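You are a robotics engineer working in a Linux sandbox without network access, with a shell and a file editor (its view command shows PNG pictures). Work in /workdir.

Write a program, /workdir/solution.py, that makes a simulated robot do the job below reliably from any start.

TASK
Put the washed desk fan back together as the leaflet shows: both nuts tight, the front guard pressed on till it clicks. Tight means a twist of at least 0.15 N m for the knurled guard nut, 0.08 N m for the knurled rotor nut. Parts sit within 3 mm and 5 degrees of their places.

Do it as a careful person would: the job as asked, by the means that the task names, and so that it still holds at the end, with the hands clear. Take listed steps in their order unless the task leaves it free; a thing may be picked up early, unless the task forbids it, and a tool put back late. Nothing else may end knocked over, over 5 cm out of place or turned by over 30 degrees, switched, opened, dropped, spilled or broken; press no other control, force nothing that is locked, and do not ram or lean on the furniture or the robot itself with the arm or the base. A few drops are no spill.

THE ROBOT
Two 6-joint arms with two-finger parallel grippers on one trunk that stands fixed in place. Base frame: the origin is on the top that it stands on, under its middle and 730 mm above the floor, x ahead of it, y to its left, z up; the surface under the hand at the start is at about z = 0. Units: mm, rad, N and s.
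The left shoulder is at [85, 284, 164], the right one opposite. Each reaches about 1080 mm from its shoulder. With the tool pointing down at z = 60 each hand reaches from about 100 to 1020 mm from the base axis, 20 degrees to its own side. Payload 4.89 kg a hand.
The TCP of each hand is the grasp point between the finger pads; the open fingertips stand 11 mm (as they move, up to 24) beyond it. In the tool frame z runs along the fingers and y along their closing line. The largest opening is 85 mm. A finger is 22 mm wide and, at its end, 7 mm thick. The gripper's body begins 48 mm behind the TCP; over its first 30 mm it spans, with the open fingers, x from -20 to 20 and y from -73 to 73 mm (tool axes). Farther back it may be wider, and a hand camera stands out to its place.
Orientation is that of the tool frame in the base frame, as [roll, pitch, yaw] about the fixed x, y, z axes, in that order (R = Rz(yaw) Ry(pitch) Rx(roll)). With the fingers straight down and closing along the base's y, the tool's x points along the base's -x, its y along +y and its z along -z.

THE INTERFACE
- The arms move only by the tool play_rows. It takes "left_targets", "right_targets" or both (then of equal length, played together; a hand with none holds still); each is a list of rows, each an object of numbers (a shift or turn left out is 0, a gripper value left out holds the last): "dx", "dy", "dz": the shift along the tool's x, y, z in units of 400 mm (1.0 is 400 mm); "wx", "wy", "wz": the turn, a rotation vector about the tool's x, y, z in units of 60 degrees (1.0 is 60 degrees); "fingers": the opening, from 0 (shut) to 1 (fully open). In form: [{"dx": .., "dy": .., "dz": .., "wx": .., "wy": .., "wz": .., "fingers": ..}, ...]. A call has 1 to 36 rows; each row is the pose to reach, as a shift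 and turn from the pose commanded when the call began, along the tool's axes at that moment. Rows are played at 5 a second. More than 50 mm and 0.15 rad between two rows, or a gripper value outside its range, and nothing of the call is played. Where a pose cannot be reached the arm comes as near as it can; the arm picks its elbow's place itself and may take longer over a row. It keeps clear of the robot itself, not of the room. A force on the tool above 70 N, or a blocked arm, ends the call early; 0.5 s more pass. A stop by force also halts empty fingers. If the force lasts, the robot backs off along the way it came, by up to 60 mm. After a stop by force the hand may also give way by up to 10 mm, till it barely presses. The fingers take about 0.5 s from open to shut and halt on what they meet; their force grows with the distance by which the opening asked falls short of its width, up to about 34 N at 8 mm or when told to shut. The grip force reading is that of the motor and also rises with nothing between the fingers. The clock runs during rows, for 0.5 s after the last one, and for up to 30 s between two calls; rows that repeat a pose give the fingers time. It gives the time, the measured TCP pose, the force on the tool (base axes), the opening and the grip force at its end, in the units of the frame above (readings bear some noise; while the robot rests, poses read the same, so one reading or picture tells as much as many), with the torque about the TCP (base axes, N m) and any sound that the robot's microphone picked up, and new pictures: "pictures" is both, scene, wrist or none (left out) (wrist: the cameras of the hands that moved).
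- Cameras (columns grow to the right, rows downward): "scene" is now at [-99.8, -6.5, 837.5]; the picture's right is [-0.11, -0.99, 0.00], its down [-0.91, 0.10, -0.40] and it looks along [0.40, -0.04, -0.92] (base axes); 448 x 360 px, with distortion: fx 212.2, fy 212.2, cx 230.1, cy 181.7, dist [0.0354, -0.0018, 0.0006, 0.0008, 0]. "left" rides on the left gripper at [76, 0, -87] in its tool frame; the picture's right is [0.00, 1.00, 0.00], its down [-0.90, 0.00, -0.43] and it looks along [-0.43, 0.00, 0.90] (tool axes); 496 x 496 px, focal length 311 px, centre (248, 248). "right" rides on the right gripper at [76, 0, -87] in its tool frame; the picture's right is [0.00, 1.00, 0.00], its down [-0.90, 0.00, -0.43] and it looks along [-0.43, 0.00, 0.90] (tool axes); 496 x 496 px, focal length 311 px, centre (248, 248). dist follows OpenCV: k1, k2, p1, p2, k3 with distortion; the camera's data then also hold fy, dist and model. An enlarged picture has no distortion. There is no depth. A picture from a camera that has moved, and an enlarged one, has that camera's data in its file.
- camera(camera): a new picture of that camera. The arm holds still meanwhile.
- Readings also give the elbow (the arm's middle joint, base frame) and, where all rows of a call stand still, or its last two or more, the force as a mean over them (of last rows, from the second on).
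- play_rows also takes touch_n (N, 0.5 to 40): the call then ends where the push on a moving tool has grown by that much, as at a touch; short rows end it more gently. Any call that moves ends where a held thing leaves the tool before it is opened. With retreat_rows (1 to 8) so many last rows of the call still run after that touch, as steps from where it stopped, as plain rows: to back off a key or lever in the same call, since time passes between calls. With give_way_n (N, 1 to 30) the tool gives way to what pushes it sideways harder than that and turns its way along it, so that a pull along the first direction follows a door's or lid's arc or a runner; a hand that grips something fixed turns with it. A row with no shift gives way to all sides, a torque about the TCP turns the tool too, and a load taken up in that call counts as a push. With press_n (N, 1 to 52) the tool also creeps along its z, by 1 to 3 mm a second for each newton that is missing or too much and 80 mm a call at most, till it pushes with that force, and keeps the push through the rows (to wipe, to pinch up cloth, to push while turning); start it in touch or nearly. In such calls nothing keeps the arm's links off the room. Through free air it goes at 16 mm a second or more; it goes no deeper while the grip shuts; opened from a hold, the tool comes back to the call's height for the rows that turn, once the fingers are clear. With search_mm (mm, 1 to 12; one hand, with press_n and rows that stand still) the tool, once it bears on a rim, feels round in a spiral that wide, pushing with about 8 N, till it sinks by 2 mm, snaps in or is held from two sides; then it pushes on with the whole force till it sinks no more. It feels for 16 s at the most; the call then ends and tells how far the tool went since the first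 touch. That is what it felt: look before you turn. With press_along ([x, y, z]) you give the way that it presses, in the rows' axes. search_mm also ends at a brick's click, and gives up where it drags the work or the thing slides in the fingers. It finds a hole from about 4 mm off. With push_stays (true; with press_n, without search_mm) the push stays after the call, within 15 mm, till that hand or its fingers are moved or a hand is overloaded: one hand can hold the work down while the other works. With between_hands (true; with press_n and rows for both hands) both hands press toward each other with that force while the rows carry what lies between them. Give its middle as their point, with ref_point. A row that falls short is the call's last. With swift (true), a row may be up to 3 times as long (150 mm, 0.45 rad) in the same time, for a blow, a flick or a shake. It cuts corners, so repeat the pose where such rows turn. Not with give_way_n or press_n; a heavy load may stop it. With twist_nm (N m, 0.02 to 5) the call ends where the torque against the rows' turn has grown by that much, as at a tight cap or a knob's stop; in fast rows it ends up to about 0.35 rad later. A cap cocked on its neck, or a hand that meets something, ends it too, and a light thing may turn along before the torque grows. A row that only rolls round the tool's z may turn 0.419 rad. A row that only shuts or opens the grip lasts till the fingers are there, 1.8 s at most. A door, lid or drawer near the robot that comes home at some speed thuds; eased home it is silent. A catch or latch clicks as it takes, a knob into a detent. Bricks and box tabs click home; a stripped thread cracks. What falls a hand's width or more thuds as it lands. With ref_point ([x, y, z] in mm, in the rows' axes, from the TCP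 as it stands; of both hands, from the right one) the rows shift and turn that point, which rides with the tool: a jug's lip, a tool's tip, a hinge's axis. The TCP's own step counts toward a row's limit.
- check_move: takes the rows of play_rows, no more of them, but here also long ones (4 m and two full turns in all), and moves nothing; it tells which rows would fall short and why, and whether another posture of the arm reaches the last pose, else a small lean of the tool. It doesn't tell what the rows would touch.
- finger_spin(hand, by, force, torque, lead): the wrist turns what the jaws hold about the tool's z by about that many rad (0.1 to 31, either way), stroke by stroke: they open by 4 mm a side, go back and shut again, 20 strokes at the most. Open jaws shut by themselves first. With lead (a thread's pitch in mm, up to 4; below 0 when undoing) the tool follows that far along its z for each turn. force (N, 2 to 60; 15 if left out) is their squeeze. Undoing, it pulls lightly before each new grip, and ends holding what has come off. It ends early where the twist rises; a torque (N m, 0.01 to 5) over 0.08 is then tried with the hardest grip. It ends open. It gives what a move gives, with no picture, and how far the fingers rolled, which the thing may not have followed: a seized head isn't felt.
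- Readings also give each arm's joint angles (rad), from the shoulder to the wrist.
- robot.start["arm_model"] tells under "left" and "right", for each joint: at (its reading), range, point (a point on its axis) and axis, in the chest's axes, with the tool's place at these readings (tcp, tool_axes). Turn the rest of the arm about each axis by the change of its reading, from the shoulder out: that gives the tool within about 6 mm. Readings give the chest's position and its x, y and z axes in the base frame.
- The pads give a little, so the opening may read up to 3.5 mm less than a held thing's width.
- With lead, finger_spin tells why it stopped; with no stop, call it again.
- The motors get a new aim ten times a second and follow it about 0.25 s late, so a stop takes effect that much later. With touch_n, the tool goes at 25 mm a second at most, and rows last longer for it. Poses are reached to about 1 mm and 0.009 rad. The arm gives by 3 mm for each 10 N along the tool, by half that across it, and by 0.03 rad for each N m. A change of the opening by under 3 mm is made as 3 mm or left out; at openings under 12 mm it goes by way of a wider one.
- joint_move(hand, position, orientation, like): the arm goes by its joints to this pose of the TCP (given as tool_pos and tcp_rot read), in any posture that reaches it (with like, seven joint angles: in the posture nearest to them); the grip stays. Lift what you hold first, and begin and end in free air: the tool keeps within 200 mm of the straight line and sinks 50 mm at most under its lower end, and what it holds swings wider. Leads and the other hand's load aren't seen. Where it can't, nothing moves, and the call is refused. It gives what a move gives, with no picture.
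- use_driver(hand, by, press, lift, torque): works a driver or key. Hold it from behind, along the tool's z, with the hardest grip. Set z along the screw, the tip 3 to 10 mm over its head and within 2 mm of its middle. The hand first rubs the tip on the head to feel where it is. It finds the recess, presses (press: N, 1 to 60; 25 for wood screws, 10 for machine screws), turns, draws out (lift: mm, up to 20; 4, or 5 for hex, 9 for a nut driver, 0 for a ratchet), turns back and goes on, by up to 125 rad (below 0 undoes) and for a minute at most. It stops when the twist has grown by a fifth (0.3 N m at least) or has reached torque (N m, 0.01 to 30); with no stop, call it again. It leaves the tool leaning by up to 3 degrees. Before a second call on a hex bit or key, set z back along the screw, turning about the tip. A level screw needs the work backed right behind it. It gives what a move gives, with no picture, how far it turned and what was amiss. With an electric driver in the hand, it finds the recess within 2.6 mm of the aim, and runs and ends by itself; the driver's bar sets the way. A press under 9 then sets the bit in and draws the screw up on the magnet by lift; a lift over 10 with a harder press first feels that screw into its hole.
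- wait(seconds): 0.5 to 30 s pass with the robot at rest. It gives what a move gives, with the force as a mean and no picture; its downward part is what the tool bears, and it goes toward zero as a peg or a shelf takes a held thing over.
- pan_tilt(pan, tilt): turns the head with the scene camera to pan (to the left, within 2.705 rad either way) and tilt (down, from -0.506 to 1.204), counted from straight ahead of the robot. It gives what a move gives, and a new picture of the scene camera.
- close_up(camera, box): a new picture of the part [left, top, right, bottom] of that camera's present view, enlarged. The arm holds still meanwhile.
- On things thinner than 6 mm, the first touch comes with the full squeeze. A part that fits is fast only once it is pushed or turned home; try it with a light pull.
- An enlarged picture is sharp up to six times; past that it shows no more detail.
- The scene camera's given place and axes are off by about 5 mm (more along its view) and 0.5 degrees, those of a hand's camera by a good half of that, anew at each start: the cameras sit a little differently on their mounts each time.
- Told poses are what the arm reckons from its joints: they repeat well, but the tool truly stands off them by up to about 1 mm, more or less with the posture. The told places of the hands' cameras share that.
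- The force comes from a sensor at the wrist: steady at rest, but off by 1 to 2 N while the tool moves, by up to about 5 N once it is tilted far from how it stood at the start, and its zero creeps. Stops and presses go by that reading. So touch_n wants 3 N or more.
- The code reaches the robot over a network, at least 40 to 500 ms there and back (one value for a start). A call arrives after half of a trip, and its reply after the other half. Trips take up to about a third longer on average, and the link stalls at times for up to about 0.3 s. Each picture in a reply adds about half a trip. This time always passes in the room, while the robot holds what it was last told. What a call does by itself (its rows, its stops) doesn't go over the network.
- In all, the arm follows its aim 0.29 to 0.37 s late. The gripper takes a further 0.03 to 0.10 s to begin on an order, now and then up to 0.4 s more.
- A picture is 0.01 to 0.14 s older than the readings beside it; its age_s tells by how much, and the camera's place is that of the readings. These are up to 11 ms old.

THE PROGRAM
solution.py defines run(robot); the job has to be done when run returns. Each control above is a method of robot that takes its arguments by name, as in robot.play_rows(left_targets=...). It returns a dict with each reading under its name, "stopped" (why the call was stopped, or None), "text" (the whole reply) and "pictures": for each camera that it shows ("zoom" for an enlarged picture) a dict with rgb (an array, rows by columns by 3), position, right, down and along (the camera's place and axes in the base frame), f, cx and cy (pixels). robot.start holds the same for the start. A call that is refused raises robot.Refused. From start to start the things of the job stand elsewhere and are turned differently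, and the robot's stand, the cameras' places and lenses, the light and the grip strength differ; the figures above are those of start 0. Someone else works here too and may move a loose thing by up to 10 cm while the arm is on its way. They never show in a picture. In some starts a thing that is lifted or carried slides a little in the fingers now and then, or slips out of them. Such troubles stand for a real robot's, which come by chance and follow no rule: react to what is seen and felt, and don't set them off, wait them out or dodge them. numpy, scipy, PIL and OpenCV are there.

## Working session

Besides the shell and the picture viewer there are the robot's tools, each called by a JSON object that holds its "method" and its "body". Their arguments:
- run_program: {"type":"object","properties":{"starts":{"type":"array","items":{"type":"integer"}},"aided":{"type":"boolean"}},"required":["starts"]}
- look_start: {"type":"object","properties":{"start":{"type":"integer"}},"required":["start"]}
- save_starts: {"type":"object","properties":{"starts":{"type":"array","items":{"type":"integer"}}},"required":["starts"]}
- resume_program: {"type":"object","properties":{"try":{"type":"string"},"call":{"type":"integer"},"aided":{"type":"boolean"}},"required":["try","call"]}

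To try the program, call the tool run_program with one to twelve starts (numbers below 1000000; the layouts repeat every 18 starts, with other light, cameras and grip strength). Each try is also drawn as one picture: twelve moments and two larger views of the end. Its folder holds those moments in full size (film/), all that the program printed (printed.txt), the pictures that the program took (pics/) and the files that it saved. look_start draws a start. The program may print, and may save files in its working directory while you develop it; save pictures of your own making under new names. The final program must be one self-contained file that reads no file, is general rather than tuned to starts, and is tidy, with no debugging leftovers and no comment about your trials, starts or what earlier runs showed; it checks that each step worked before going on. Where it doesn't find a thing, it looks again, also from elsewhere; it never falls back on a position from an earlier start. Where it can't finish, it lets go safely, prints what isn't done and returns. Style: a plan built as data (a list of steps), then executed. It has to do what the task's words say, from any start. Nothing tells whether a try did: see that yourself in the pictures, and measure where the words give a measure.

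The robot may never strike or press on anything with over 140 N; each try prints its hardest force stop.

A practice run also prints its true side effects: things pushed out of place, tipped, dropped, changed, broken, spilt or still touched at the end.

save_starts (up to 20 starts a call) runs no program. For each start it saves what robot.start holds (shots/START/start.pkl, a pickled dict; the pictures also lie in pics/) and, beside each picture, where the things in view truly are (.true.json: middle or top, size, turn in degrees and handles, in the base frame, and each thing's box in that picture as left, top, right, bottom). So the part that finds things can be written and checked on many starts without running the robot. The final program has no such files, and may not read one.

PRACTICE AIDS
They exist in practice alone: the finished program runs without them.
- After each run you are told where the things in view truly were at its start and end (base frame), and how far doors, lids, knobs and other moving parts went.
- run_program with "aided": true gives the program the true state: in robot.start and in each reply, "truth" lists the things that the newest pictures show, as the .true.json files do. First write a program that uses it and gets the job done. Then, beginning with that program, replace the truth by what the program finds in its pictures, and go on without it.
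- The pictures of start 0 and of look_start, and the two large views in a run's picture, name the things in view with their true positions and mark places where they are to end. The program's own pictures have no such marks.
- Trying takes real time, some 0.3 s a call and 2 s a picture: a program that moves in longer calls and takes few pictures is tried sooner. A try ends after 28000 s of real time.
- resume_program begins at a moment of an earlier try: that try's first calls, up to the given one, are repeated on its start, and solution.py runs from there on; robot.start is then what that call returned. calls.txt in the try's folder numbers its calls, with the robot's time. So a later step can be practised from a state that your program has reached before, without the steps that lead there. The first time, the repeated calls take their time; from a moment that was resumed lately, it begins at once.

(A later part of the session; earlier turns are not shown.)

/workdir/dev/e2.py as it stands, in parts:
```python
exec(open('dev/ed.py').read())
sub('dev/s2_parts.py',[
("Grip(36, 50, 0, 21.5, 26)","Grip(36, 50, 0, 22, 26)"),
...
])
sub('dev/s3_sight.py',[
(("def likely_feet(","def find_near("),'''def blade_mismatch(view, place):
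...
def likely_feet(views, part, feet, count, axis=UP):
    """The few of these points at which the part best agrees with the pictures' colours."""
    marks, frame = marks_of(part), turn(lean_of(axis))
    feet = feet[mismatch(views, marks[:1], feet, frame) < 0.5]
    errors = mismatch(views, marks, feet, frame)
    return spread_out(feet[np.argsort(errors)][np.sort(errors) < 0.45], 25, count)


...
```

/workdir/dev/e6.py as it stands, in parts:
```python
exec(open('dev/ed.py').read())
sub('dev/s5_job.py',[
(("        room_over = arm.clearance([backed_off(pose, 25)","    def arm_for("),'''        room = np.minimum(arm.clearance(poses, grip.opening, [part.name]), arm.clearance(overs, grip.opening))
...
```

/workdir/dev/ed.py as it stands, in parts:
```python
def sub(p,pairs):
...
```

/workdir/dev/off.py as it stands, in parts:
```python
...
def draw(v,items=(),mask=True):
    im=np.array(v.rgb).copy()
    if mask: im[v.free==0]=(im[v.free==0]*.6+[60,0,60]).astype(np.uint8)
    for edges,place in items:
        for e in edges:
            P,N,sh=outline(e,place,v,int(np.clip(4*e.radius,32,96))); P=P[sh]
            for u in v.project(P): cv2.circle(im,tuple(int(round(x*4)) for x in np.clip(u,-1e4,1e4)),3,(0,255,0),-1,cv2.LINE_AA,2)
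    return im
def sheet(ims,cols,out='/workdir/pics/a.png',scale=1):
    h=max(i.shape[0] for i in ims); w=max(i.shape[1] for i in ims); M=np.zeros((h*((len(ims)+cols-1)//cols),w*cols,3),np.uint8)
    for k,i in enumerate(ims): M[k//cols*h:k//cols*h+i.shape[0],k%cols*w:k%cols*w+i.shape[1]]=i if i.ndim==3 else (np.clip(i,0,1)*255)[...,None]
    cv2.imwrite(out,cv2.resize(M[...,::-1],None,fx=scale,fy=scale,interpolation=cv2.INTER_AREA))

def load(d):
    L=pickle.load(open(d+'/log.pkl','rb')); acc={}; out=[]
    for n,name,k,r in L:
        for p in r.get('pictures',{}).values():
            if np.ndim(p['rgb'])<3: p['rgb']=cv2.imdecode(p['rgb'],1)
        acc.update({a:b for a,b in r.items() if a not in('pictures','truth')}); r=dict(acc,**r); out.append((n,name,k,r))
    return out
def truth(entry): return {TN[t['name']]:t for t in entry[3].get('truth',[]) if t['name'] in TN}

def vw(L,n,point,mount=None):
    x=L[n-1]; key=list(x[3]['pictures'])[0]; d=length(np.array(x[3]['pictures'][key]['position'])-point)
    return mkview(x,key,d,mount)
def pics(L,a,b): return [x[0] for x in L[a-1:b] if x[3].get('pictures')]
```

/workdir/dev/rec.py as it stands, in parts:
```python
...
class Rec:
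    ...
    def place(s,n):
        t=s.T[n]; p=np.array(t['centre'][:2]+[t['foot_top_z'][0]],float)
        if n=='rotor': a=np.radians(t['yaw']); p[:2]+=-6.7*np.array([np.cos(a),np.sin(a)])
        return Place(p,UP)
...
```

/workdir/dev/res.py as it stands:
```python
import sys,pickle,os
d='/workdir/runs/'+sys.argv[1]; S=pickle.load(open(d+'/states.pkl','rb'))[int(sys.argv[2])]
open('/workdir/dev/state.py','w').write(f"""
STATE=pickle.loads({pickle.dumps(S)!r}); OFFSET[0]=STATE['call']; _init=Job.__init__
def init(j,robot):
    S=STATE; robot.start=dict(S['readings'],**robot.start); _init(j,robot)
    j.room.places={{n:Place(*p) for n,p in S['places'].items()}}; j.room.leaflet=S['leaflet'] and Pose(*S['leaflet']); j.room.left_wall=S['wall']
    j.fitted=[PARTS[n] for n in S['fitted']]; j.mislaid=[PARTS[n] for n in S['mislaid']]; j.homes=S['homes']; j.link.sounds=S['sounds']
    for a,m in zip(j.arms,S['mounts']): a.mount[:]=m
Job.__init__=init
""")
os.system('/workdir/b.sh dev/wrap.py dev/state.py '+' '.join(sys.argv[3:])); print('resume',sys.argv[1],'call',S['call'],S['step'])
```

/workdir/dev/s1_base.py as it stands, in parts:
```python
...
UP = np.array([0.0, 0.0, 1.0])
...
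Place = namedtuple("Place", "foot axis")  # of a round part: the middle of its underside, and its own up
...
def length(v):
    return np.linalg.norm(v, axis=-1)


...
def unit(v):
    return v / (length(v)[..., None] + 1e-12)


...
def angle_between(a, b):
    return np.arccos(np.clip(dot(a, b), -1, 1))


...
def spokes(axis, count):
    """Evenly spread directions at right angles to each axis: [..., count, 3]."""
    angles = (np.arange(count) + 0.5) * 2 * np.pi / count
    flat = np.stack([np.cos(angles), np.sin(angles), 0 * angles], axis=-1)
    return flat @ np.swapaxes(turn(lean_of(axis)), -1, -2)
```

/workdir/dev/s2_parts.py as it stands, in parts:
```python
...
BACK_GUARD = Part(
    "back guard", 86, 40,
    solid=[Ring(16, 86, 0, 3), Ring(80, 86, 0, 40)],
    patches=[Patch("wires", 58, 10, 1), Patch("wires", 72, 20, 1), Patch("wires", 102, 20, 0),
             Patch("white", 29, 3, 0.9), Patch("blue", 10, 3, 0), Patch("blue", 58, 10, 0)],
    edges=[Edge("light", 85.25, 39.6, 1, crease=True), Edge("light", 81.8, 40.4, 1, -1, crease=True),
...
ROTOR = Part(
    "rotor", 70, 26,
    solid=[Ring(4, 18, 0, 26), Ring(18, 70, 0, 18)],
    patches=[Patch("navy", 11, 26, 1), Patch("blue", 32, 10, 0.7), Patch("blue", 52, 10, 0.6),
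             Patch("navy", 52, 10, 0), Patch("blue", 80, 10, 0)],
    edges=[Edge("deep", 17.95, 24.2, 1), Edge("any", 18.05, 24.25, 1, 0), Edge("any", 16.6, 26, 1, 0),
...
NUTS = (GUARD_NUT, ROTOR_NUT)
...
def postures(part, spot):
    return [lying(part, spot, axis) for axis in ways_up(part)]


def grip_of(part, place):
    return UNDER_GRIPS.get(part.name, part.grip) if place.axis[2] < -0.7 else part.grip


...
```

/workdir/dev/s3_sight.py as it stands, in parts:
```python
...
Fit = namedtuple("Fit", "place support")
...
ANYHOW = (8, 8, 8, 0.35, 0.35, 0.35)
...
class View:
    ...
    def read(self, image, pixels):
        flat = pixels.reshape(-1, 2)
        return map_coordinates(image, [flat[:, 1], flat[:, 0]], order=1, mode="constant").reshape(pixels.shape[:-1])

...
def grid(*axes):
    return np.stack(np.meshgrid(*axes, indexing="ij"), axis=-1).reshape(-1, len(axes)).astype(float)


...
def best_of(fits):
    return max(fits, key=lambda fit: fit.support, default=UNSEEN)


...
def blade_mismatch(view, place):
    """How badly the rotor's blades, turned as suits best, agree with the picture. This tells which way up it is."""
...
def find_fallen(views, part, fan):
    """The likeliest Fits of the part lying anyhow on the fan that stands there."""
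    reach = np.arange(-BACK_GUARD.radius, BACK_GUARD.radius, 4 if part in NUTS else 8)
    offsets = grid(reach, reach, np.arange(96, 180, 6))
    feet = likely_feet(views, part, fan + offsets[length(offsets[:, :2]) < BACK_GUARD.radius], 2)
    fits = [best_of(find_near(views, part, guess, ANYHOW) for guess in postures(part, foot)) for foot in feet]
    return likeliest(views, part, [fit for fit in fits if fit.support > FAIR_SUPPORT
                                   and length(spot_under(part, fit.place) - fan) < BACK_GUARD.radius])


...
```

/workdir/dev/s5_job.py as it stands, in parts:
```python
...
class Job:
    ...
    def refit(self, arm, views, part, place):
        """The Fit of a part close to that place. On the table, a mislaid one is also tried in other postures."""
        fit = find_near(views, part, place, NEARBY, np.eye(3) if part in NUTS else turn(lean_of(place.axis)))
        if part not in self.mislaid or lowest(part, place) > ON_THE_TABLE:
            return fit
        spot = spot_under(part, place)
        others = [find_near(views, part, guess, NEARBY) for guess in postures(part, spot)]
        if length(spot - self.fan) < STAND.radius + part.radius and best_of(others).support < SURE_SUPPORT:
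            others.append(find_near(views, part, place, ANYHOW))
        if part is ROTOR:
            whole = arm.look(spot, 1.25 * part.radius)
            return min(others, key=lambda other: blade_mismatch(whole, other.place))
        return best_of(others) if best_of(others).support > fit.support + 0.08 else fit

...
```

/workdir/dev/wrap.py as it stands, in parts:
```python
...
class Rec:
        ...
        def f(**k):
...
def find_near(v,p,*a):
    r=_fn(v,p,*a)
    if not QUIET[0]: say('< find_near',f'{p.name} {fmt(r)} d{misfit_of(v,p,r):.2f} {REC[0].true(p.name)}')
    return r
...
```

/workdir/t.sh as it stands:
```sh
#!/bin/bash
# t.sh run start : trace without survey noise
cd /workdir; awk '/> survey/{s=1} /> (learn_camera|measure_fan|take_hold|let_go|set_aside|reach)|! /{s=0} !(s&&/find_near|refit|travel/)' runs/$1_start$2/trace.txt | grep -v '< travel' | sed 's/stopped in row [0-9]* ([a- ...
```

```bash
cd /workdir; cat dev/off.py; echo ------; cat dev/t58.py; echo -----; cat dev/ed.py; echo ----; grep -l "find_fallen" runs/*/trace.txt | wc -l; grep -H "find_fallen" runs/*/trace.txt | grep -v " nut" | cut -c1-220
```

```text
import pickle,glob,time,sys,os
exec(''.join(open(f'/workdir/dev/{f}.py').read() for f in ('s1_base','s2_parts','s3_sight','s4_arm','s5_job')))
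np.set_printoptions(precision=2,suppress=True,linewidth=200)
TN={'desk fan stand':'stand','white back guard':'back guard','knurled guard nut':'guard nut','fan rotor':'rotor','knurled rotor nut':'rotor nut','blue front guard':'front guard','leaflet':'leaflet'}
class Rb: pass
_r=Rb(); _r.start=pickle.load(open('/workdir/shots/0/start.pkl','rb'))
LK=Link(_r); ROOM=Room(); ARMS={n:Arm(LK,ROOM,n) for n in('left','right')}; ARMS['left'].other=ARMS['right']; ARMS['right'].other=ARMS['left']
def mkview(entry,key,distance,mount=None):
    n,name,k,r=entry; LK.readings.update(r)
    cam=k.get('camera',key) if key=='zoom' else key
    balls=ARMS['left'].hulls()+ARMS['right'].hulls()+hulls_of(MAST)
    v=View(r['pictures'][key],balls,distance,*(() if cam=='scene' else (ARMS[cam].pose.axes,np.zeros(6) if mount is None else mount)))
    v.rgb=r['pictures'][key]['rgb']; v.cam=cam; v.n=n
    return v
def tplace(t):
    p=np.array(t['centre'][:2]+[t['foot_top_z'][0]],float)
    if t['name']=='fan rotor': a=np.radians(t['yaw']); p[:2]+=-6.7*np.array([np.cos(a),np.sin(a)])+0.*np.array([-np.sin(a),np.cos(a)])
    return Place(p,UP)
def draw(v,items=(),mask=True):
    im=np.array(v.rgb).copy()
    if mask: im[v.free==0]=(im[v.free==0]*.6+[60,0,60]).astype(np.uint8)
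    for edges,place in items:
        for e in edges:
            P,N,sh=outline(e,place,v,int(np.clip(4*e.radius,32,96))); P=P[sh]
            for u in v.project(P): cv2.circle(im,tuple(int(round(x*4)) for x in np.clip(u,-1e4,1e4)),3,(0,255,0),-1,cv2.LINE_AA,2)
    return im
def sheet(ims,cols,out='/workdir/pics/a.png',scale=1):
    h=max(i.shape[0] for i in ims); w=max(i.shape[1] for i in ims); M=np.zeros((h*((len(ims)+cols-1)//cols),w*cols,3),np.uint8)
    for k,i in enumerate(ims): M[k//cols*h:k//cols*h+i.shape[0],k%cols*w:k%cols*w+i.shape[1]]=i if i.ndim==3 else (np.clip(i,0,1)*255)[...,None]
    cv2.imwrite(out,cv2.resize(M[...,::-1],None,fx=scale,fy=scale,interpolation=cv2.INTER_AREA))

def load(d):
    L=pickle.load(open(d+'/log.pkl','rb')); acc={}; out=[]
    for n,name,k,r in L:
        for p in r.get('pictures',{}).values():
            if np.ndim(p['rgb'])<3: p['rgb']=cv2.imdecode(p['rgb'],1)
        acc.update({a:b for a,b in r.items() if a not in('pictures','truth')}); r=dict(acc,**r); out.append((n,name,k,r))
    return out
def truth(entry): return {TN[t['name']]:t for t in entry[3].get('truth',[]) if t['name'] in TN}

def vw(L,n,point,mount=None):
    x=L[n-1]; key=list(x[3]['pictures'])[0]; d=length(np.array(x[3]['pictures'][key]['position'])-point)
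    return mkview(x,key,d,mount)
def pics(L,a,b): return [x[0] for x in L[a-1:b] if x[3].get('pictures')]
------
exec(open('/workdir/dev/off.py').read())
def state(run,k):
    S=pickle.load(open(f'/workdir/runs/{run}/states.pkl','rb'))[k]
    r=Rb(); r.start=S['readings']; j=Job(r); j.room.places={n:Place(*p) for n,p in S['places'].items()}; j.room.leaflet=Pose(*S['leaflet']); j.room.left_wall=S['wall']; j.fitted=[PARTS[n] for n in S['fitted']]; j.homes=S['homes']
    return j
if __name__=='__main__':
  for run,ns in (('034_start62',(679,684,689)),('032_start58',(213,218)),('032_start65',(328,338,343))):
    L=pickle.load(open(f'/workdir/runs/{run}/log.pkl','rb')); T={}
    for n in ns:
        for e in L[:n]: T.update(truth(e)); LK.readings.update(e[3])
        arm=ARMS['left']; B=arm.balls()[-len(hand_balls(50)):]; f=tplace(T['back guard']); g=gap_to_part(B[:,:3],BACK_GUARD,f)-B[:,3]; k=g.argmin()
        print(run,n,g[k].round(1),hand_balls(50)[k],(B[k,:3]-f.foot).round(),arm.reading('force'),arm.reading('torque'))
  for run,k,name in (('034_start62',3,'guard nut'),('034_start63',6,'rotor nut'),('034_start65',6,'rotor nut'),('034_start69',6,'rotor nut'),('034_start68',4,'guard nut')):
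    j=state(run,k); p=j.room.places[name]; print(run,p.foot-j.fan,p.axis,[[(round(c),round(np.degrees(angle_between(o.axes[:,2],-UP)))) for c,o,_ in j.grasps(a,PARTS[name],p)[:4]] for a in j.arms],list(j.room.places))
-----
def sub(p,pairs):
    s=open(p).read()
    for a,b in pairs:
        if isinstance(a,tuple):
            i=s.index(a[0]); j=s.index(a[1],i); s=s[:i]+b+s[j:]
        else:
            assert s.count(a)==1,(p,a,s.count(a)); s=s.replace(a,b)
    open(p,'w').write(s)
----
26
runs/032_start58/trace.txt:[621 t1283]    < find_fallen front guard [ 261.9 -226.4    1.7] 0.1deg s0.66 d0.38 | [ 262.  -226.6    1.3] 0.2deg s0.66 d0.38 T[ 262. -227.    0.] tilt 0 yaw -82.0 
runs/032_start64/trace.txt:[328 t603]    < find_fallen rotor [ 74.9  65.8 198.1] 40.4deg s0.83 d0.47 | [ 46.7  98.  158. ] 3.9deg s0.31 d0.60 T[ 377.1 -207.4    0. ] tilt 0 yaw -43.0 
runs/032_start64/trace.txt:[363 t647]    < find_fallen rotor [ 25.3  89.6 174.3] 33.6deg s0.45 d0.51 | [ 37.9  57.1 186. ] 33.8deg s0.48 d0.54 T[ 377.1 -207.4    0. ] tilt 0 yaw -43.0 
runs/032_start64/trace.txt:[405 t701]    < find_fallen rotor [ 323.1 -161.5   81.9] 66.5deg s0.65 d0.44 | [ 30.3  87.  179.6] 41.0deg s0.55 d0.50 T[ 377.1 -207.4    0. ] tilt 0 yaw -43.0 
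runs/032_start64/trace.txt:[677 t1268]    < find_fallen front guard [ 183.2 -206.9    0.8] 0.6deg s0.69 d0.35 | [ 184.5 -198.8   45.5] 30.8deg s0.18 d0.58 T[ 183. -206.    0.] tilt 0 yaw -93.0 
runs/034_start67/trace.txt:[487 t1004]    < find_fallen front guard [311.2  56.4 138.6] 0.2deg s0.66 d0.24 | [311.2  56.4 138.6] 0.2deg s0.66 d0.24 T[311.  57. 139.] tilt 0 yaw 37.0 
runs/035_start71/trace.txt:[583 t1138]    < find_fallen front guard  T[ 511. -237.   30.] tilt 180 yaw -39.0 
runs/035_start71/trace.txt:[647 t1196]    < find_fallen front guard  T[ 511. -237.   30.] tilt 180 yaw -39.0 
runs/035_start71/trace.txt:[710 t1253]    < find_fallen front guard  T[ 511. -237.   30.] tilt 180 yaw -39.0 
runs/035_start71/trace.txt:[776 t1313]    < find_fallen front guard  T[ 511. -237.   30.] tilt 180 yaw -39.0 
runs/035_start72/trace.txt:[404 t768]    < find_fallen rotor  T[344.8  54.7 152. ] tilt 50 yaw -97.0 cpu2.4
runs/035_start72/trace.txt:[493 t890]    < find_fallen rotor  T[348.1  59.6 151. ] tilt 50 yaw -82.0 cpu2.3
runs/035_start72/trace.txt:[549 t961]    < find_fallen rotor [338.6  63.4 145.9] 47.5deg s0.55 d0.32 T[348.1  59.6 151. ] tilt 50 yaw -82.0 cpu2.2
runs/035_start73/trace.txt:[134 t149]    < find_fallen back guard [259.5 127.3 105.2] 0.3deg s0.76 d0.39 T[260. 126. 105.] tilt 0 yaw -154.0 cpu2.0
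runs/035_start74/trace.txt:[125 t142]    < find_fallen back guard [326.5  67.6 116.7] 19.4deg s0.72 d0.36 | [326.5  67.6 116.7] 19.4deg s0.72 d0.36 T[333.  72. 135.] tilt 21 yaw -114.0 cpu2.1
runs/035_start74/trace.txt:[538 t1111]    < find_fallen front guard  T[ 370. -194.   30.] tilt 180 yaw 124.0 
runs/035_start74/trace.txt:[598 t1172]    < find_fallen front guard  T[ 370. -194.   30.] tilt 180 yaw 124.0 
runs/035_start74/trace.txt:[661 t1235]    < find_fallen front guard  T[ 370. -194.   30.] tilt 180 yaw 124.0 
runs/035_start74/trace.txt:[722 t1296]    < find_fallen front guard  T[ 370. -194.   30.] tilt 180 yaw 124.0 
runs/035_start74/trace.txt:[785 t1357]    < find_fallen front guard  T[ 370. -194.   30.] tilt 180 yaw 124.0 
runs/035_start76/trace.txt:[123 t126]    < find_fallen back guard  T[247.  69.  -5.] tilt 9 yaw -127.0 
runs/035_start76/trace.txt:[199 t193]    < find_fallen back guard  T[247.  69.  -5.] tilt 9 yaw -127.0 
runs/035_start76/trace.txt:[270 t253]    < find_fallen back guard  T[247.  69.  -5.] tilt 9 yaw -127.0 
runs/035_start76/trace.txt:[342 t315]    < find_fallen back guard  T[247.  69.  -5.] tilt 9 yaw -127.0 
runs/035_start76/trace.txt:[414 t380]    < find_fallen back guard  T[247.  69.  -5.] tilt 9 yaw -127.0 cpu2.2
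runs/035_start76/trace.txt:[484 t445]    < find_fallen back guard  T[247.  69.  -5.] tilt 9 yaw -127.0 
runs/035_start76/trace.txt:[558 t511]    < find_fallen back guard  T[247.  69.  -5.] tilt 9 yaw -127.0 
runs/035_start76/trace.txt:[630 t574]    < find_fallen back guard  T[247.  69.  -5.] tilt 9 yaw -127.0 
runs/035_start76/trace.txt:[704 t638]    < find_fallen back guard  T[247.  69.  -5.] tilt 9 yaw -127.0 
runs/035_start76/trace.txt:[775 t700]    < find_fallen back guard  T[247.  69.  -5.] tilt 9 yaw -127.0 
runs/035_start76/trace.txt:[850 t761]    < find_fallen back guard  T[247.  69.  -5.] tilt 9 yaw -127.0 
runs/035_start77/trace.txt:[132 t162]    < find_fallen back guard  T[455.  36.  -9.] tilt 10 yaw -126.0 
runs/035_start77/trace.txt:[216 t256]    < find_fallen back guard  T[455.  36.  -9.] tilt 10 yaw -126.0 
runs/035_start77/trace.txt:[298 t347]    < find_fallen back guard  T[455.  36.  -9.] tilt 10 yaw -126.0 
runs/035_start77/trace.txt:[381 t441]    < find_fallen back guard  T[455.  36.  -9.] tilt 10 yaw -126.0 cpu2.2
runs/035_start77/trace.txt:[464 t539]    < find_fallen back guard  T[455.  36.  -9.] tilt 10 yaw -126.0 cpu2.2
runs/035_start77/trace.txt:[548 t636]    < find_fallen back guard  T[455.  36.  -9.] tilt 10 yaw -126.0 cpu2.1
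runs/035_start77/trace.txt:[630 t728]    < find_fallen back guard  T[455.  36.  -9.] tilt 10 yaw -126.0 
runs/035_start77/trace.txt:[712 t820]    < find_fallen back guard  T[455.  36.  -9.] tilt 10 yaw -126.0 
runs/035_start77/trace.txt:[795 t911]    < find_fallen back guard  T[455.  36.  -9.] tilt 10 yaw -126.0 
runs/035_start77/trace.txt:[878 t1000]    < find_fallen back guard  T[455.  36.  -9.] tilt 10 yaw -126.0 
runs/035_start77/trace.txt:[960 t1088]    < find_fallen back guard  T[455.  36.  -9.] tilt 10 yaw -126.0 
runs/035_start78/trace.txt:[334 t702]    < find_fallen rotor [231.1 -20.6 161.6] 52.5deg s0.60 d0.25 T[234.7 -29.8 171. ] tilt 54 yaw -178.0 cpu2.6
runs/035_start78/trace.txt:[561 t1257]    < find_fallen front guard  T[ 373. -289.   30.] tilt 180 yaw 109.0 
runs/035_start78/trace.txt:[621 t1332]    < find_fallen front guard  T[ 373. -289.   30.] tilt 180 yaw 109.0 
runs/035_start78/trace.txt:[681 t1407]    < find_fallen front guard  T[ 373. -289.   30.] tilt 180 yaw 109.0 
runs/035_start78/trace.txt:[741 t1480]    < find_fallen front guard  T[ 373. -289.   30.] tilt 180 yaw 109.0 
runs/035_start78/trace.txt:[802 t1554]    < find_fallen front guard  T[ 373. -289.   30.] tilt 180 yaw 109.0 
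```

```bash
cd /workdir; grep -H "blade_mismatch" runs/*/trace.txt | sed 's/  */ /g' | cut -c1-150 | head -80
```

```text
runs/040_start87/trace.txt:[13 t495] < blade_mismatch [ 518.5 -122. 0. ] 0.0deg 0.29 
runs/040_start87/trace.txt:[13 t495] < blade_mismatch [ 517.9 -122.9 26. ] 180.0deg 0.04 
runs/040_start87/trace.txt:[31 t521] < blade_mismatch [ 518.6 -123.3 0. ] 0.0deg 0.30 
runs/040_start87/trace.txt:[31 t521] < blade_mismatch [ 517.3 -123. 26. ] 180.0deg 0.00 
runs/040_start87/trace.txt:[34 t525] < blade_mismatch [ 518.8 -123.1 0. ] 0.0deg 0.29 
runs/040_start87/trace.txt:[34 t525] < blade_mismatch [ 517.2 -122.9 26. ] 180.0deg 0.01 
runs/040_start87/trace.txt:[77 t595] < blade_mismatch [ 160. -101.5 0. ] 0.0deg 0.03 
runs/040_start87/trace.txt:[77 t595] < blade_mismatch [ 159. -101.8 26. ] 180.0deg 0.31 
runs/040_start87/trace.txt:[81 t598] < blade_mismatch [ 159.8 -101.7 0. ] 0.0deg 0.02 
runs/040_start87/trace.txt:[81 t598] < blade_mismatch [ 158.9 -102.1 26. ] 180.0deg 0.32 
runs/040_start87/trace.txt:[84 t601] < blade_mismatch [ 159.9 -101.3 0. ] 0.0deg 0.06 
runs/040_start87/trace.txt:[84 t601] < blade_mismatch [ 158.8 -101.8 26. ] 180.0deg 0.35 
runs/044_start63/trace.txt:[436 t854] < blade_mismatch [281.2 239.5 -0. ] 0.0deg 0.00 
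runs/044_start63/trace.txt:[436 t854] < blade_mismatch [281.3 239.8 26. ] 180.0deg 0.12 
runs/044_start63/trace.txt:[473 t926] < blade_mismatch [281.3 239.3 0. ] 0.0deg 0.53 
runs/044_start63/trace.txt:[473 t926] < blade_mismatch [281.7 238.6 26. ] 180.0deg 0.53 
runs/044_start63/trace.txt:[476 t926] < blade_mismatch [290.9 301.6 0. ] 0.0deg 0.38 
runs/044_start63/trace.txt:[476 t926] < blade_mismatch [290.9 300.9 26. ] 180.0deg 0.37 
runs/044_start63/trace.txt:[480 t932] < blade_mismatch [290.8 309.9 0. ] 0.0deg 0.01 
runs/044_start63/trace.txt:[480 t932] < blade_mismatch [290.1 309.3 26. ] 180.0deg 0.31 
runs/044_start63/trace.txt:[484 t937] < blade_mismatch [290.8 309.7 0. ] 0.0deg 0.02 
runs/044_start63/trace.txt:[484 t937] < blade_mismatch [290. 309.3 26. ] 180.0deg 0.32 
runs/044_start63/trace.txt:[487 t941] < blade_mismatch [290.5 309.7 0. ] 0.0deg 0.03 
runs/044_start63/trace.txt:[487 t941] < blade_mismatch [289.7 309.3 26. ] 180.0deg 0.30 
runs/044_start65/trace.txt:[493 t922] < blade_mismatch [398.7 -99.9 -0. ] 0.0deg 0.02 
runs/044_start65/trace.txt:[493 t922] < blade_mismatch [ 398.4 -100.7 26. ] 180.0deg 0.25 
runs/044_start65/trace.txt:[530 t992] < blade_mismatch [398.7 -99.8 0. ] 0.0deg 0.02 
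runs/044_start65/trace.txt:[530 t992] < blade_mismatch [397.8 -99.5 26. ] 180.0deg 0.31 
runs/044_start65/trace.txt:[533 t996] < blade_mismatch [ 398.6 -100.1 0. ] 0.0deg 0.06 
runs/044_start65/trace.txt:[533 t996] < blade_mismatch [397.4 -99.5 26. ] 180.0deg 0.31 
runs/044_start68/trace.txt:[300 t570] < blade_mismatch [ 274.3 -343.6 -0. ] 0.0deg 0.00 
runs/044_start68/trace.txt:[300 t570] < blade_mismatch [ 274.4 -343.6 26. ] 180.0deg 0.02 
runs/044_start68/trace.txt:[318 t601] < blade_mismatch [ 273.8 -344. 0. ] 0.0deg 0.02 
runs/044_start68/trace.txt:[318 t601] < blade_mismatch [ 273.2 -343.6 26. ] 180.0deg 0.25 
runs/044_start68/trace.txt:[321 t606] < blade_mismatch [ 273.5 -343.7 0. ] 0.0deg 0.03 
runs/044_start68/trace.txt:[321 t606] < blade_mismatch [ 272.9 -343.3 26. ] 180.0deg 0.32 
runs/044_start68/trace.txt:[488 t852] < blade_mismatch [400.8 -81.3 0. ] 0.0deg 0.10 
runs/044_start68/trace.txt:[488 t852] < blade_mismatch [400.5 -80.5 26. ] 180.0deg 0.35 
runs/044_start68/trace.txt:[490 t852] < blade_mismatch [399.3 -77.7 0. ] 0.0deg 0.00 
runs/044_start68/trace.txt:[490 t852] < blade_mismatch [399. -78.6 26. ] 180.0deg 0.31 
runs/044_start68/trace.txt:[528 t924] < blade_mismatch [398.6 -78.7 0. ] 0.0deg 0.02 
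runs/044_start68/trace.txt:[528 t924] < blade_mismatch [397.7 -78.5 26. ] 180.0deg 0.30 
runs/044_start68/trace.txt:[532 t927] < blade_mismatch [398.6 -78.4 0. ] 0.0deg 0.02 
runs/044_start68/trace.txt:[532 t927] < blade_mismatch [397.6 -78.2 26. ] 180.0deg 0.28 
runs/044_start68/trace.txt:[535 t932] < blade_mismatch [398.6 -78.7 -0. ] 0.0deg 0.05 
runs/044_start68/trace.txt:[535 t932] < blade_mismatch [397.5 -78.3 26. ] 180.0deg 0.32 
runs/044_start69/trace.txt:[446 t887] < blade_mismatch [160.6 102.5 -0. ] 0.0deg 0.02 
runs/044_start69/trace.txt:[446 t887] < blade_mismatch [161.1 103.3 26. ] 180.0deg 0.26 
runs/044_start69/trace.txt:[448 t887] < blade_mismatch [161.4 100.2 -0. ] 0.0deg 0.06 
runs/044_start69/trace.txt:[448 t887] < blade_mismatch [162. 98.6 26. ] 180.0deg 0.34 
runs/044_start69/trace.txt:[471 t920] < blade_mismatch [160.7 102.4 -0. ] 0.0deg 0.02 
runs/044_start69/trace.txt:[471 t920] < blade_mismatch [161.2 103.2 26. ] 180.0deg 0.26 
runs/044_start69/trace.txt:[473 t920] < blade_mismatch [161.6 100.5 -0. ] 0.0deg 0.06 
runs/044_start69/trace.txt:[473 t920] < blade_mismatch [162.2 98.9 26. ] 180.0deg 0.33 
runs/044_start69/trace.txt:[487 t936] < blade_mismatch [160.3 102.7 -0. ] 0.0deg 0.02 
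runs/044_start69/trace.txt:[487 t936] < blade_mismatch [160.8 103.5 26. ] 180.0deg 0.26 
runs/044_start69/trace.txt:[489 t936] < blade_mismatch [161.7 100.5 -0. ] 0.0deg 0.06 
runs/044_start69/trace.txt:[489 t936] < blade_mismatch [162.2 98.9 26. ] 180.0deg 0.34 
runs/044_start69/trace.txt:[503 t951] < blade_mismatch [160.6 102.3 -0. ] 0.0deg 0.02 
runs/044_start69/trace.txt:[503 t951] < blade_mismatch [161.1 103.1 26. ] 180.0deg 0.26 
runs/044_start69/trace.txt:[505 t951] < blade_mismatch [161.9 100.4 -0. ] 0.0deg 0.06 
runs/044_start69/trace.txt:[505 t951] < blade_mismatch [162.4 98.9 26. ] 180.0deg 0.34 
runs/044_start69/trace.txt:[519 t967] < blade_mismatch [160.5 102.3 -0. ] 0.0deg 0.02 
runs/044_start69/trace.txt:[519 t967] < blade_mismatch [161. 103.1 26. ] 180.0deg 0.26 
runs/044_start69/trace.txt:[521 t967] < blade_mismatch [161.7 100.6 -0. ] 0.0deg 0.06 
runs/044_start69/trace.txt:[521 t967] < blade_mismatch [162.2 99.1 26. ] 180.0deg 0.33 
runs/044_start69/trace.txt:[535 t982] < blade_mismatch [160.5 102.3 -0. ] 0.0deg 0.02 
runs/044_start69/trace.txt:[535 t982] < blade_mismatch [161. 103.1 26. ] 180.0deg 0.26 
runs/044_start69/trace.txt:[537 t982] < blade_mismatch [161.7 100.2 -0. ] 0.0deg 0.06 
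runs/044_start69/trace.txt:[537 t982] < blade_mismatch [162.2 98.6 26. ] 180.0deg 0.33 
runs/044_start69/trace.txt:[551 t999] < blade_mismatch [160.5 102.4 -0. ] 0.0deg 0.02 
runs/044_start69/trace.txt:[551 t999] < blade_mismatch [161. 103.2 26. ] 180.0deg 0.26 
runs/044_start69/trace.txt:[553 t999] < blade_mismatch [161.4 100.4 -0. ] 0.0deg 0.06 
runs/044_start69/trace.txt:[553 t999] < blade_mismatch [162. 98.8 26. ] 180.0deg 0.34 
runs/044_start69/trace.txt:[567 t1014] < blade_mismatch [160.4 102.4 -0. ] 0.0deg 0.02 
runs/044_start69/trace.txt:[567 t1014] < blade_mismatch [160.9 103.2 26. ] 180.0deg 0.26 
runs/044_start69/trace.txt:[569 t1014] < blade_mismatch [161.3 100.3 -0. ] 0.0deg 0.06 
runs/044_start69/trace.txt:[569 t1014] < blade_mismatch [161.8 98.7 26. ] 180.0deg 0.34 
runs/044_start69/trace.txt:[583 t1030] < blade_mismatch [160.3 102.4 -0. ] 0.0deg 0.02 
runs/044_start69/trace.txt:[583 t1030] < blade_mismatch [160.8 103.1 26. ] 180.0deg 0.26 
```

```bash
cd /workdir; cp -r dev bak/dev_046; cat > /tmp/e.py <<'E'
exec(open('dev/ed.py').read())
sub('dev/s5_job.py',[("""            return min(others, key=lambda other: blade_mismatch(whole, other.place))
""","""            errors = [blade_mismatch(whole, other.place) for other in others]
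            fit = others[np.argmin(errors)]
            return Fit(fit.place, fit.support * (1 - min(errors)))
""")])
E
python3 /tmp/e.py
cat > dev/t67.py <<'E'
exec(open('/workdir/dev/off.py').read())
def tilted(part,foot):
    top=part.patches[0].z
    return [Place(foot+top*(UP-axis),axis) for axis in unit(UP+spokes(UP,6))]
for run,a,b,part,fan in (('035_start72',392,404,ROTOR,[322,64,0]),('035_start72',481,493,ROTOR,[322,64,0]),('035_start72',537,549,ROTOR,[322,64,0]),('035_start78',322,334,ROTOR,None)):
    L=load('/workdir/runs/'+run); T={}
    for e in L[:b]: T.update(truth(e))
    fan=np.array(T['stand']['centre'][:2]+[0.])
    views=[vw(L,n,fan+120*UP) for n in pics(L,a,b)]
    print(run,len(views),T[part.name]['centre'],T[part.name]['tilt'])
    reach = np.arange(-BACK_GUARD.radius, BACK_GUARD.radius, 8)
    offsets = grid(reach, reach, np.arange(96, 180, 6))
    feet = likely_feet(views, part, fan + offsets[length(offsets[:, :2]) < BACK_GUARD.radius], 2)
    for foot in feet:
        t=time.time()
        print(' ',foot,[(f.place.foot.round(),round(np.degrees(angle_between(f.place.axis,UP))),round(f.support,2)) for f in (find_near(views,part,g,ANYHOW) for g in postures(part,foot)+tilted(part,foot))],time.time()-t)
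    if a==392: sheet([draw(v) for v in views],4,scale=.7)
E
OMP_NUM_THREADS=1 OPENBLAS_NUM_THREADS=1 python3 dev/t67.py
```

```text
Traceback (most recent call last):
  File "/workdir/dev/t67.py", line 6, in <module>
    L=load('/workdir/runs/'+run); T={}
  File "<string>", line 33, in load
FileNotFoundError: [Errno 2] No such file or directory: '/workdir/runs/035_start72/log.pkl'
```

```bash
cd /workdir; ls runs/035_start72 | head; ls runs/035_start72/pics | wc -l; ls runs/*/log.pkl | wc -l; df -h /workdir | tail -1; ls -d runs/*/log.pkl | tail -40
```

```text
calls.txt
film
film.png
pics
printed.txt
solution.py
states.pkl
trace.txt
530
111
/dev/vda        252G   12G   70G  15% /
runs/031_start63/log.pkl
runs/031_start64/log.pkl
runs/031_start65/log.pkl
runs/032_start56/log.pkl
runs/032_start57/log.pkl
runs/032_start58/log.pkl
runs/032_start60/log.pkl
runs/032_start62/log.pkl
runs/032_start63/log.pkl
runs/032_start64/log.pkl
runs/032_start65/log.pkl
runs/033_start0/log.pkl
runs/034_start62/log.pkl
runs/034_start63/log.pkl
runs/034_start65/log.pkl
runs/034_start66/log.pkl
runs/034_start67/log.pkl
runs/034_start68/log.pkl
runs/034_start69/log.pkl
runs/034_start70/log.pkl
runs/035_start71/log.pkl
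runs/035_start74/log.pkl
runs/035_start75/log.pkl
runs/035_start76/log.pkl
runs/035_start77/log.pkl
runs/035_start78/log.pkl
runs/037_start86/log.pkl
runs/037_start87/log.pkl
runs/038_start87/log.pkl
runs/039_start74/log.pkl
runs/040_start87/log.pkl
runs/041_start74/log.pkl
runs/042_start77/log.pkl
runs/043_start76/log.pkl
runs/044_start62/log.pkl
runs/044_start63/log.pkl
runs/044_start65/log.pkl
runs/044_start68/log.pkl
runs/044_start69/log.pkl
runs/045_start69/log.pkl
```

```bash
cd /workdir; cat > /tmp/e.py <<'E'
exec(open('dev/ed.py').read())
sub('dev/s2_parts.py',[("""def grip_of(part, place):""","""def tilts(part, foot):
    \"\"\"The Places of a large part that has tipped half way over, about its first patch.\"\"\"
    axes = [] if part in NUTS else unit(UP + spokes(UP, 6))
    return [Place(foot + part.patches[0].z * (UP - axis), axis) for axis in axes]


def grip_of(part, place):""")])
sub('dev/s3_sight.py',[("""    fits = [best_of(find_near(views, part, guess, ANYHOW) for guess in postures(part, foot)) for foot in feet]
""","""    fits = [best_of(find_near(views, part, guess, ANYHOW) for guess in postures(part, foot) + tilts(part, foot))
            for foot in feet]
""")])
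E
python3 /tmp/e.py; python3 dev/res.py 035_start72 6
```

```text
resume 035_start72 call 379 rotor
```

{"method": "resume_program", "body": {"try": "035_start72", "call": 379, "aided": true}}

```text
start 72: the program ran to its end; ended at 2374 s after 1142 calls; force stops 0; side effects: none; picture: runs/046_start72/film.png
truly, at the start (base frame, mm): desk fan stand middle [326.0, 62.0, 83.0], turned 120.0 degrees; white back guard middle [265.0, 250.0, 20.0], turned -90.0 degrees; fan rotor middle [215.0, -360.0, 13.0], turned -164.0 degrees; knurled guard nut middle [119.0, 276.0, 7.0], turned -124.0 degrees; knurled rotor nut middle [269.0, 405.0, 10.0], turned 94.0 degrees; blue front guard middle [234.0, -133.0, 30.0], turned -90.0 degrees; leaflet middle [524.0, 255.0, 133.0], turned -90.0 degrees; domino middle [550.0, -150.0, 4.0], turned -69.0 degrees; domino middle [530.0, -215.0, 4.0], turned 10.0 degrees; domino middle [590.0, -195.0, 4.0], turned -20.0 degrees; domino middle [605.0, -135.0, 4.0], turned -104.0 degrees; domino middle [545.0, -80.0, 4.0], turned -122.0 degrees; domino middle [600.0, -65.0, 4.0], turned -82.0 degrees; domino middle [605.0, -260.0, 4.0], turned 5.0 degrees; pack of cards middle [580.0, -330.0, 10.0], turned -78.0 degrees; nail brush middle [545.0, 555.0, 17.0], turned -10.0 degrees
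truly, at the end (base frame, mm): desk fan stand middle [322.0, 64.0, 83.0], turned 120.0 degrees; white back guard middle [321.0, 64.0, 125.0], turned -155.0 degrees; fan rotor middle [343.0, 47.0, 151.0], turned -103.0 degrees; knurled guard nut middle [322.0, 64.0, 114.0], turned -109.0 degrees; knurled rotor nut middle [269.0, 405.0, 10.0], turned 94.0 degrees; blue front guard middle [234.0, -133.0, 30.0], turned -90.0 degrees; leaflet middle [524.0, 255.0, 133.0], turned -90.0 degrees; harmonica middle [490.0, -365.0, 11.0], turned -98.0 degrees
rotor: the fingers do not get round the rotor
rotor: the fingers do not get round the rotor
rotor: the fingers do not get round the rotor
rotor: the fingers do not get round the rotor
rotor: the fingers do not get round the rotor
rotor: the fingers did not shut on the rotor
rotor: the fingers do not get round the rotor
rotor: the rotor is not found
rotor: the fingers do not get round the rotor
rotor: the fingers do not get round the rotor
rotor: the fingers do not get round the rotor
rotor: the fingers do not get round the rotor
rotor: the fingers do not get round the rotor
rotor: the fingers do not get round the rotor
rotor: the rotor is not found
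rotor: the fingers do not get round the rotor
rotor: the fingers do not get round the rotor
Not done: rotor, rotor nut, front guard
sim time 2373.7 calls 1142
```

```bash
cd /workdir; ./t.sh 046 72 200 | head -70; grep blade_mis runs/046_start72/trace.txt | head; grep find_fallen runs/046_start72/trace.txt | cut -c1-200
```

```text
[0 t735] > attempt rotor
[0 t735] STATE 0
[0 t735] > survey rotor
[11 t738] < blade_mismatch [314.5 30.3 -0. ] 0.0deg 0.44 
[11 t738] < blade_mismatch [313.7 29.6 26. ] 180.0deg 0.44 
[11 t738] < blade_mismatch [312.4 27.9 2. ] 5.7deg 0.45 
[13 t738] < blade_mismatch [ 584.5 -348.7 -0. ] 0.0deg 0.47 
[13 t738] < blade_mismatch [ 591.5 -345.2 26. ] 180.0deg 0.46 
[15 t738] < blade_mismatch [ 573. -313.1 0. ] 0.0deg 0.46 
[15 t738] < blade_mismatch [ 572.2 -312.8 26. ] 180.0deg 0.47 
[17 t738] < blade_mismatch [ 608. -339.2 -0. ] 0.0deg 0.45 
[17 t738] < blade_mismatch [ 602.5 -344.1 26. ] 180.0deg 0.47 
[19 t738] < blade_mismatch [ 545. -351. -0.] 0.0deg 0.47 
[19 t738] < blade_mismatch [ 554.3 -345.3 26. ] 180.0deg 0.47 
[21 t738] < blade_mismatch [ 572.2 -313. 0. ] 0.0deg 0.47 
[21 t738] < blade_mismatch [ 571.2 -313. 26. ] 180.0deg 0.48 
[24 t738] > find_on_fan rotor
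[37 t778] < find_fallen rotor [352.6 49.6 164. ] 132.8deg s0.53 d0.26 T[344.8 54.7 152. ] tilt 50 yaw -97.0 cpu17.5
[37 t778] > set_aside rotor
[37 t778] > take_hold left rotor
[42 t805] < find_near rotor [349.6 51.4 167.6] 132.8deg s0.55 d0.53 T[344.8 54.7 152. ] tilt 50 yaw -97.0
[42 t805] < refit rotor [349.6 51.4 167.6] 132.8deg s0.55 (next 0.35 43deg) d0.53 T[344.8 54.7 152. ] tilt 50 yaw -97.0 
[45 t808] < find_near rotor [347.9 52.6 169.9] 132.8deg s0.57 d0.56 T[344.8 54.7 152. ] tilt 50 yaw -97.0
[45 t808] < refit rotor [347.9 52.6 169.9] 132.8deg s0.57 (next 0.35 43deg) d0.56 T[344.8 54.7 152. ] tilt 50 yaw -97.0 
[48 t810] < find_near rotor [347.1 53.1 170.9] 132.8deg s0.60 d0.58 T[344.8 54.7 152. ] tilt 50 yaw -97.0
[48 t810] < refit rotor [347.1 53.1 170.9] 132.8deg s0.60 (next 0.35 43deg) d0.58 T[344.8 54.7 152. ] tilt 50 yaw -97.0 
[51 t813] < find_near rotor [347.4 53.5 170.9] 132.8deg s0.53 d0.59 T[344.8 54.7 152. ] tilt 50 yaw -97.0
[51 t813] < refit rotor [347.4 53.5 170.9] 132.8deg s0.53 (next 0.35 43deg) d0.59 T[344.8 54.7 152. ] tilt 50 yaw -97.0 
[53 t816] < find_near rotor [347.7 55.2 172. ] 132.8deg s0.53 d0.70 T[344.8 54.7 152. ] tilt 50 yaw -97.0
[53 t816] < refit rotor [347.7 55.2 172. ] 132.8deg s0.53 (next 0.35 43deg) d0.70 T[344.8 54.7 152. ] tilt 50 yaw -97.0 
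[57 t820] < find_near rotor [347.6 55.1 172. ] 132.8deg s0.51 d0.57 T[344.8 54.7 152. ] tilt 50 yaw -97.0
[57 t820] < refit rotor [347.6 55.1 172. ] 132.8deg s0.51 (next 0.35 43deg) d0.57 T[344.8 54.7 152. ] tilt 50 yaw -97.0 
[59 t823] < find_near rotor [348.9 50.1 167.2] 132.8deg s0.54 d0.53 T[344.8 54.7 152. ] tilt 50 yaw -97.0
[59 t823] < refit rotor [348.9 50.1 167.2] 132.8deg s0.54 (next 0.35 43deg) d0.53 T[344.8 54.7 152. ] tilt 50 yaw -97.0 
[63 t827] < find_near rotor [348.4 52.1 169.1] 132.8deg s0.57 d0.51 T[344.8 54.7 152. ] tilt 50 yaw -97.0
[63 t827] < refit rotor [348.4 52.1 169.1] 132.8deg s0.57 (next 0.35 43deg) d0.51 T[344.8 54.7 152. ] tilt 50 yaw -97.0 
[63 t827] ! take_hold the fingers do not get round the rotor
[63 t827] ! set_aside the fingers do not get round the rotor
[63 t827] ! attempt the fingers do not get round the rotor
[63 t827] > let_go 
[69 t837] > attempt rotor
[69 t837] STATE 1
[69 t837] > survey rotor
[80 t840] < blade_mismatch [314.1 30.8 0. ] 0.0deg 0.44 
[80 t840] < blade_mismatch [313.6 30.2 26. ] 180.0deg 0.44 
[80 t840] < blade_mismatch [312.8 29.7 0.1] 5.3deg 0.45 
[82 t840] < blade_mismatch [ 572.7 -312.9 0. ] 0.0deg 0.46 
[82 t840] < blade_mismatch [ 571.6 -312.7 26. ] 180.0deg 0.47 
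[84 t840] < blade_mismatch [ 592.9 -342.6 0. ] 0.0deg 0.45 
[84 t840] < blade_mismatch [ 590.8 -345.6 26. ] 180.0deg 0.46 
[86 t840] < blade_mismatch [314.1 30.2 0. ] 0.0deg 0.44 
[86 t840] < blade_mismatch [313.5 29.4 26. ] 180.0deg 0.43 
[86 t840] < blade_mismatch [313.5 29.4 27.5] 173.7deg 0.46 
[88 t840] < blade_mismatch [ 571.7 -312.7 0. ] 0.0deg 0.47 
[88 t840] < blade_mismatch [ 570.7 -312.7 26. ] 180.0deg 0.48 
[90 t840] < blade_mismatch [ 584.4 -349.6 -0. ] 0.0deg 0.46 
[90 t840] < blade_mismatch [ 581.2 -348.8 26. ] 180.0deg 0.46 
[93 t840] > find_on_fan rotor
[106 t880] < find_fallen rotor [352.4 49.6 164.2] 132.0deg s0.53 d0.25 T[344.8 54.7 152. ] tilt 50 yaw -97.0 cpu17.2
[106 t880] > set_aside rotor
[106 t880] > take_hold left rotor
[111 t907] < find_near rotor [348.2 51.7 169.2] 132.0deg s0.61 d0.51 T[344.8 54.7 152. ] tilt 50 yaw -97.0
[111 t907] < refit rotor [348.2 51.7 169.2] 132.0deg s0.61 (next 0.35 41deg) d0.51 T[344.8 54.7 152. ] tilt 50 yaw -97.0 
[114 t910] < find_near rotor [347.9 53.2 170.5] 132.0deg s0.59 d0.57 T[344.8 54.7 152. ] tilt 50 yaw -97.0
[114 t910] < refit rotor [347.9 53.2 170.5] 132.0deg s0.59 (next 0.35 41deg) d0.57 T[344.8 54.7 152. ] tilt 50 yaw -97.0 
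[117 t912] < find_near rotor [347.2 52.9 170.9] 132.0deg s0.54 d0.57 T[344.8 54.7 152. ] tilt 50 yaw -97.0
[117 t912] < refit rotor [347.2 52.9 170.9] 132.0deg s0.54 (next 0.35 41deg) d0.57 T[344.8 54.7 152. ] tilt 50 yaw -97.0 
[119 t915] < find_near rotor [350.5 51.3 167.1] 132.0deg s0.51 d0.57 T[344.8 54.7 152. ] tilt 50 yaw -97.0
[119 t915] < refit rotor [350.5 51.3 167.1] 132.0deg s0.51 (next 0.35 41deg) d0.57 T[344.8 54.7 152. ] tilt 50 yaw -97.0 
[123 t919] < find_near rotor [348.4 52.6 169.7] 132.0deg s0.57 d0.54 T[344.8 54.7 152. ] tilt 50 yaw -97.0
[11 t738]    < blade_mismatch [314.5  30.3  -0. ] 0.0deg 0.44 
[11 t738]    < blade_mismatch [313.7  29.6  26. ] 180.0deg 0.44 
[11 t738]    < blade_mismatch [312.4  27.9   2. ] 5.7deg 0.45 
[13 t738]    < blade_mismatch [ 584.5 -348.7   -0. ] 0.0deg 0.47 
[13 t738]    < blade_mismatch [ 591.5 -345.2   26. ] 180.0deg 0.46 
[15 t738]    < blade_mismatch [ 573.  -313.1    0. ] 0.0deg 0.46 
[15 t738]    < blade_mismatch [ 572.2 -312.8   26. ] 180.0deg 0.47 
[17 t738]    < blade_mismatch [ 608.  -339.2   -0. ] 0.0deg 0.45 
[17 t738]    < blade_mismatch [ 602.5 -344.1   26. ] 180.0deg 0.47 
[19 t738]    < blade_mismatch [ 545. -351.   -0.] 0.0deg 0.47 
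[37 t778]    < find_fallen rotor [352.6  49.6 164. ] 132.8deg s0.53 d0.26 T[344.8  54.7 152. ] tilt 50 yaw -97.0 cpu17.5
[106 t880]    < find_fallen rotor [352.4  49.6 164.2] 132.0deg s0.53 d0.25 T[344.8  54.7 152. ] tilt 50 yaw -97.0 cpu17.2
[172 t977]    < find_fallen rotor [352.7  49.7 162.4] 134.2deg s0.47 d0.29 T[344.8  54.7 152. ] tilt 50 yaw -97.0 cpu17.6
[240 t1078]    < find_fallen rotor [352.6  49.7 163.8] 132.8deg s0.51 d0.26 | [353.   49.7 161.8] 136.1deg s0.45 d0.27 T[344.8  54.7 152. ] tilt 50 yaw -97.0 cpu17.8
[306 t1175]    < find_fallen rotor [352.5  49.6 163.7] 132.9deg s0.50 d0.26 T[344.8  54.7 152. ] tilt 50 yaw -97.0 cpu17.9
[373 t1274]    < find_fallen rotor [352.8  49.6 162.7] 134.5deg s0.47 d0.29 T[344.8  54.7 152. ] tilt 50 yaw -97.0 cpu17.4
[423 t1357]    < find_fallen rotor [351.6  47.4 162.7] 131.1deg s0.45 d0.27 T[344.5  53.5 151. ] tilt 52 yaw -103.0 cpu17.4
[490 t1455]    < find_fallen rotor  T[344.5  53.5 151. ] tilt 52 yaw -103.0 cpu17.2
[572 t1562]    < find_fallen rotor [351.5  47.2 162.3] 130.7deg s0.49 d0.27 T[344.5  53.5 151. ] tilt 52 yaw -103.0 cpu19.0
[636 t1658]    < find_fallen rotor [351.   47.4 161.9] 127.7deg s0.48 d0.28 T[344.5  53.5 151. ] tilt 52 yaw -103.0 cpu16.4
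[705 t1756]    < find_fallen rotor [351.5  47.3 162.5] 130.2deg s0.51 d0.27 T[344.5  53.5 151. ] tilt 52 yaw -103.0 cpu16.0
[768 t1846]    < find_fallen rotor [351.4  47.2 162.7] 130.1deg s0.48 d0.27 T[344.5  53.5 151. ] tilt 52 yaw -103.0 cpu16.5
[832 t1938]    < find_fallen rotor [351.5  47.5 162.5] 130.3deg s0.51 d0.27 T[344.5  53.5 151. ] tilt 52 yaw -103.0 cpu15.9
[895 t2029]    < find_fallen rotor [351.4  47.3 162.7] 130.6deg s0.51 d0.27 T[344.5  53.5 151. ] tilt 52 yaw -103.0 cpu16.0
[961 t2123]    < find_fallen rotor  T[344.5  53.5 151. ] tilt 52 yaw -103.0 cpu16.1
[1043 t2226]    < find_fallen rotor [351.   47.3 162.1] 127.8deg s0.48 d0.28 T[344.5  53.5 151. ] tilt 52 yaw -103.0 cpu15.7
[1109 t2319]    < find_fallen rotor [351.3  47.2 162.3] 129.9deg s0.52 d0.27 T[344.5  53.5 151. ] tilt 52 yaw -103.0 cpu16.1
```

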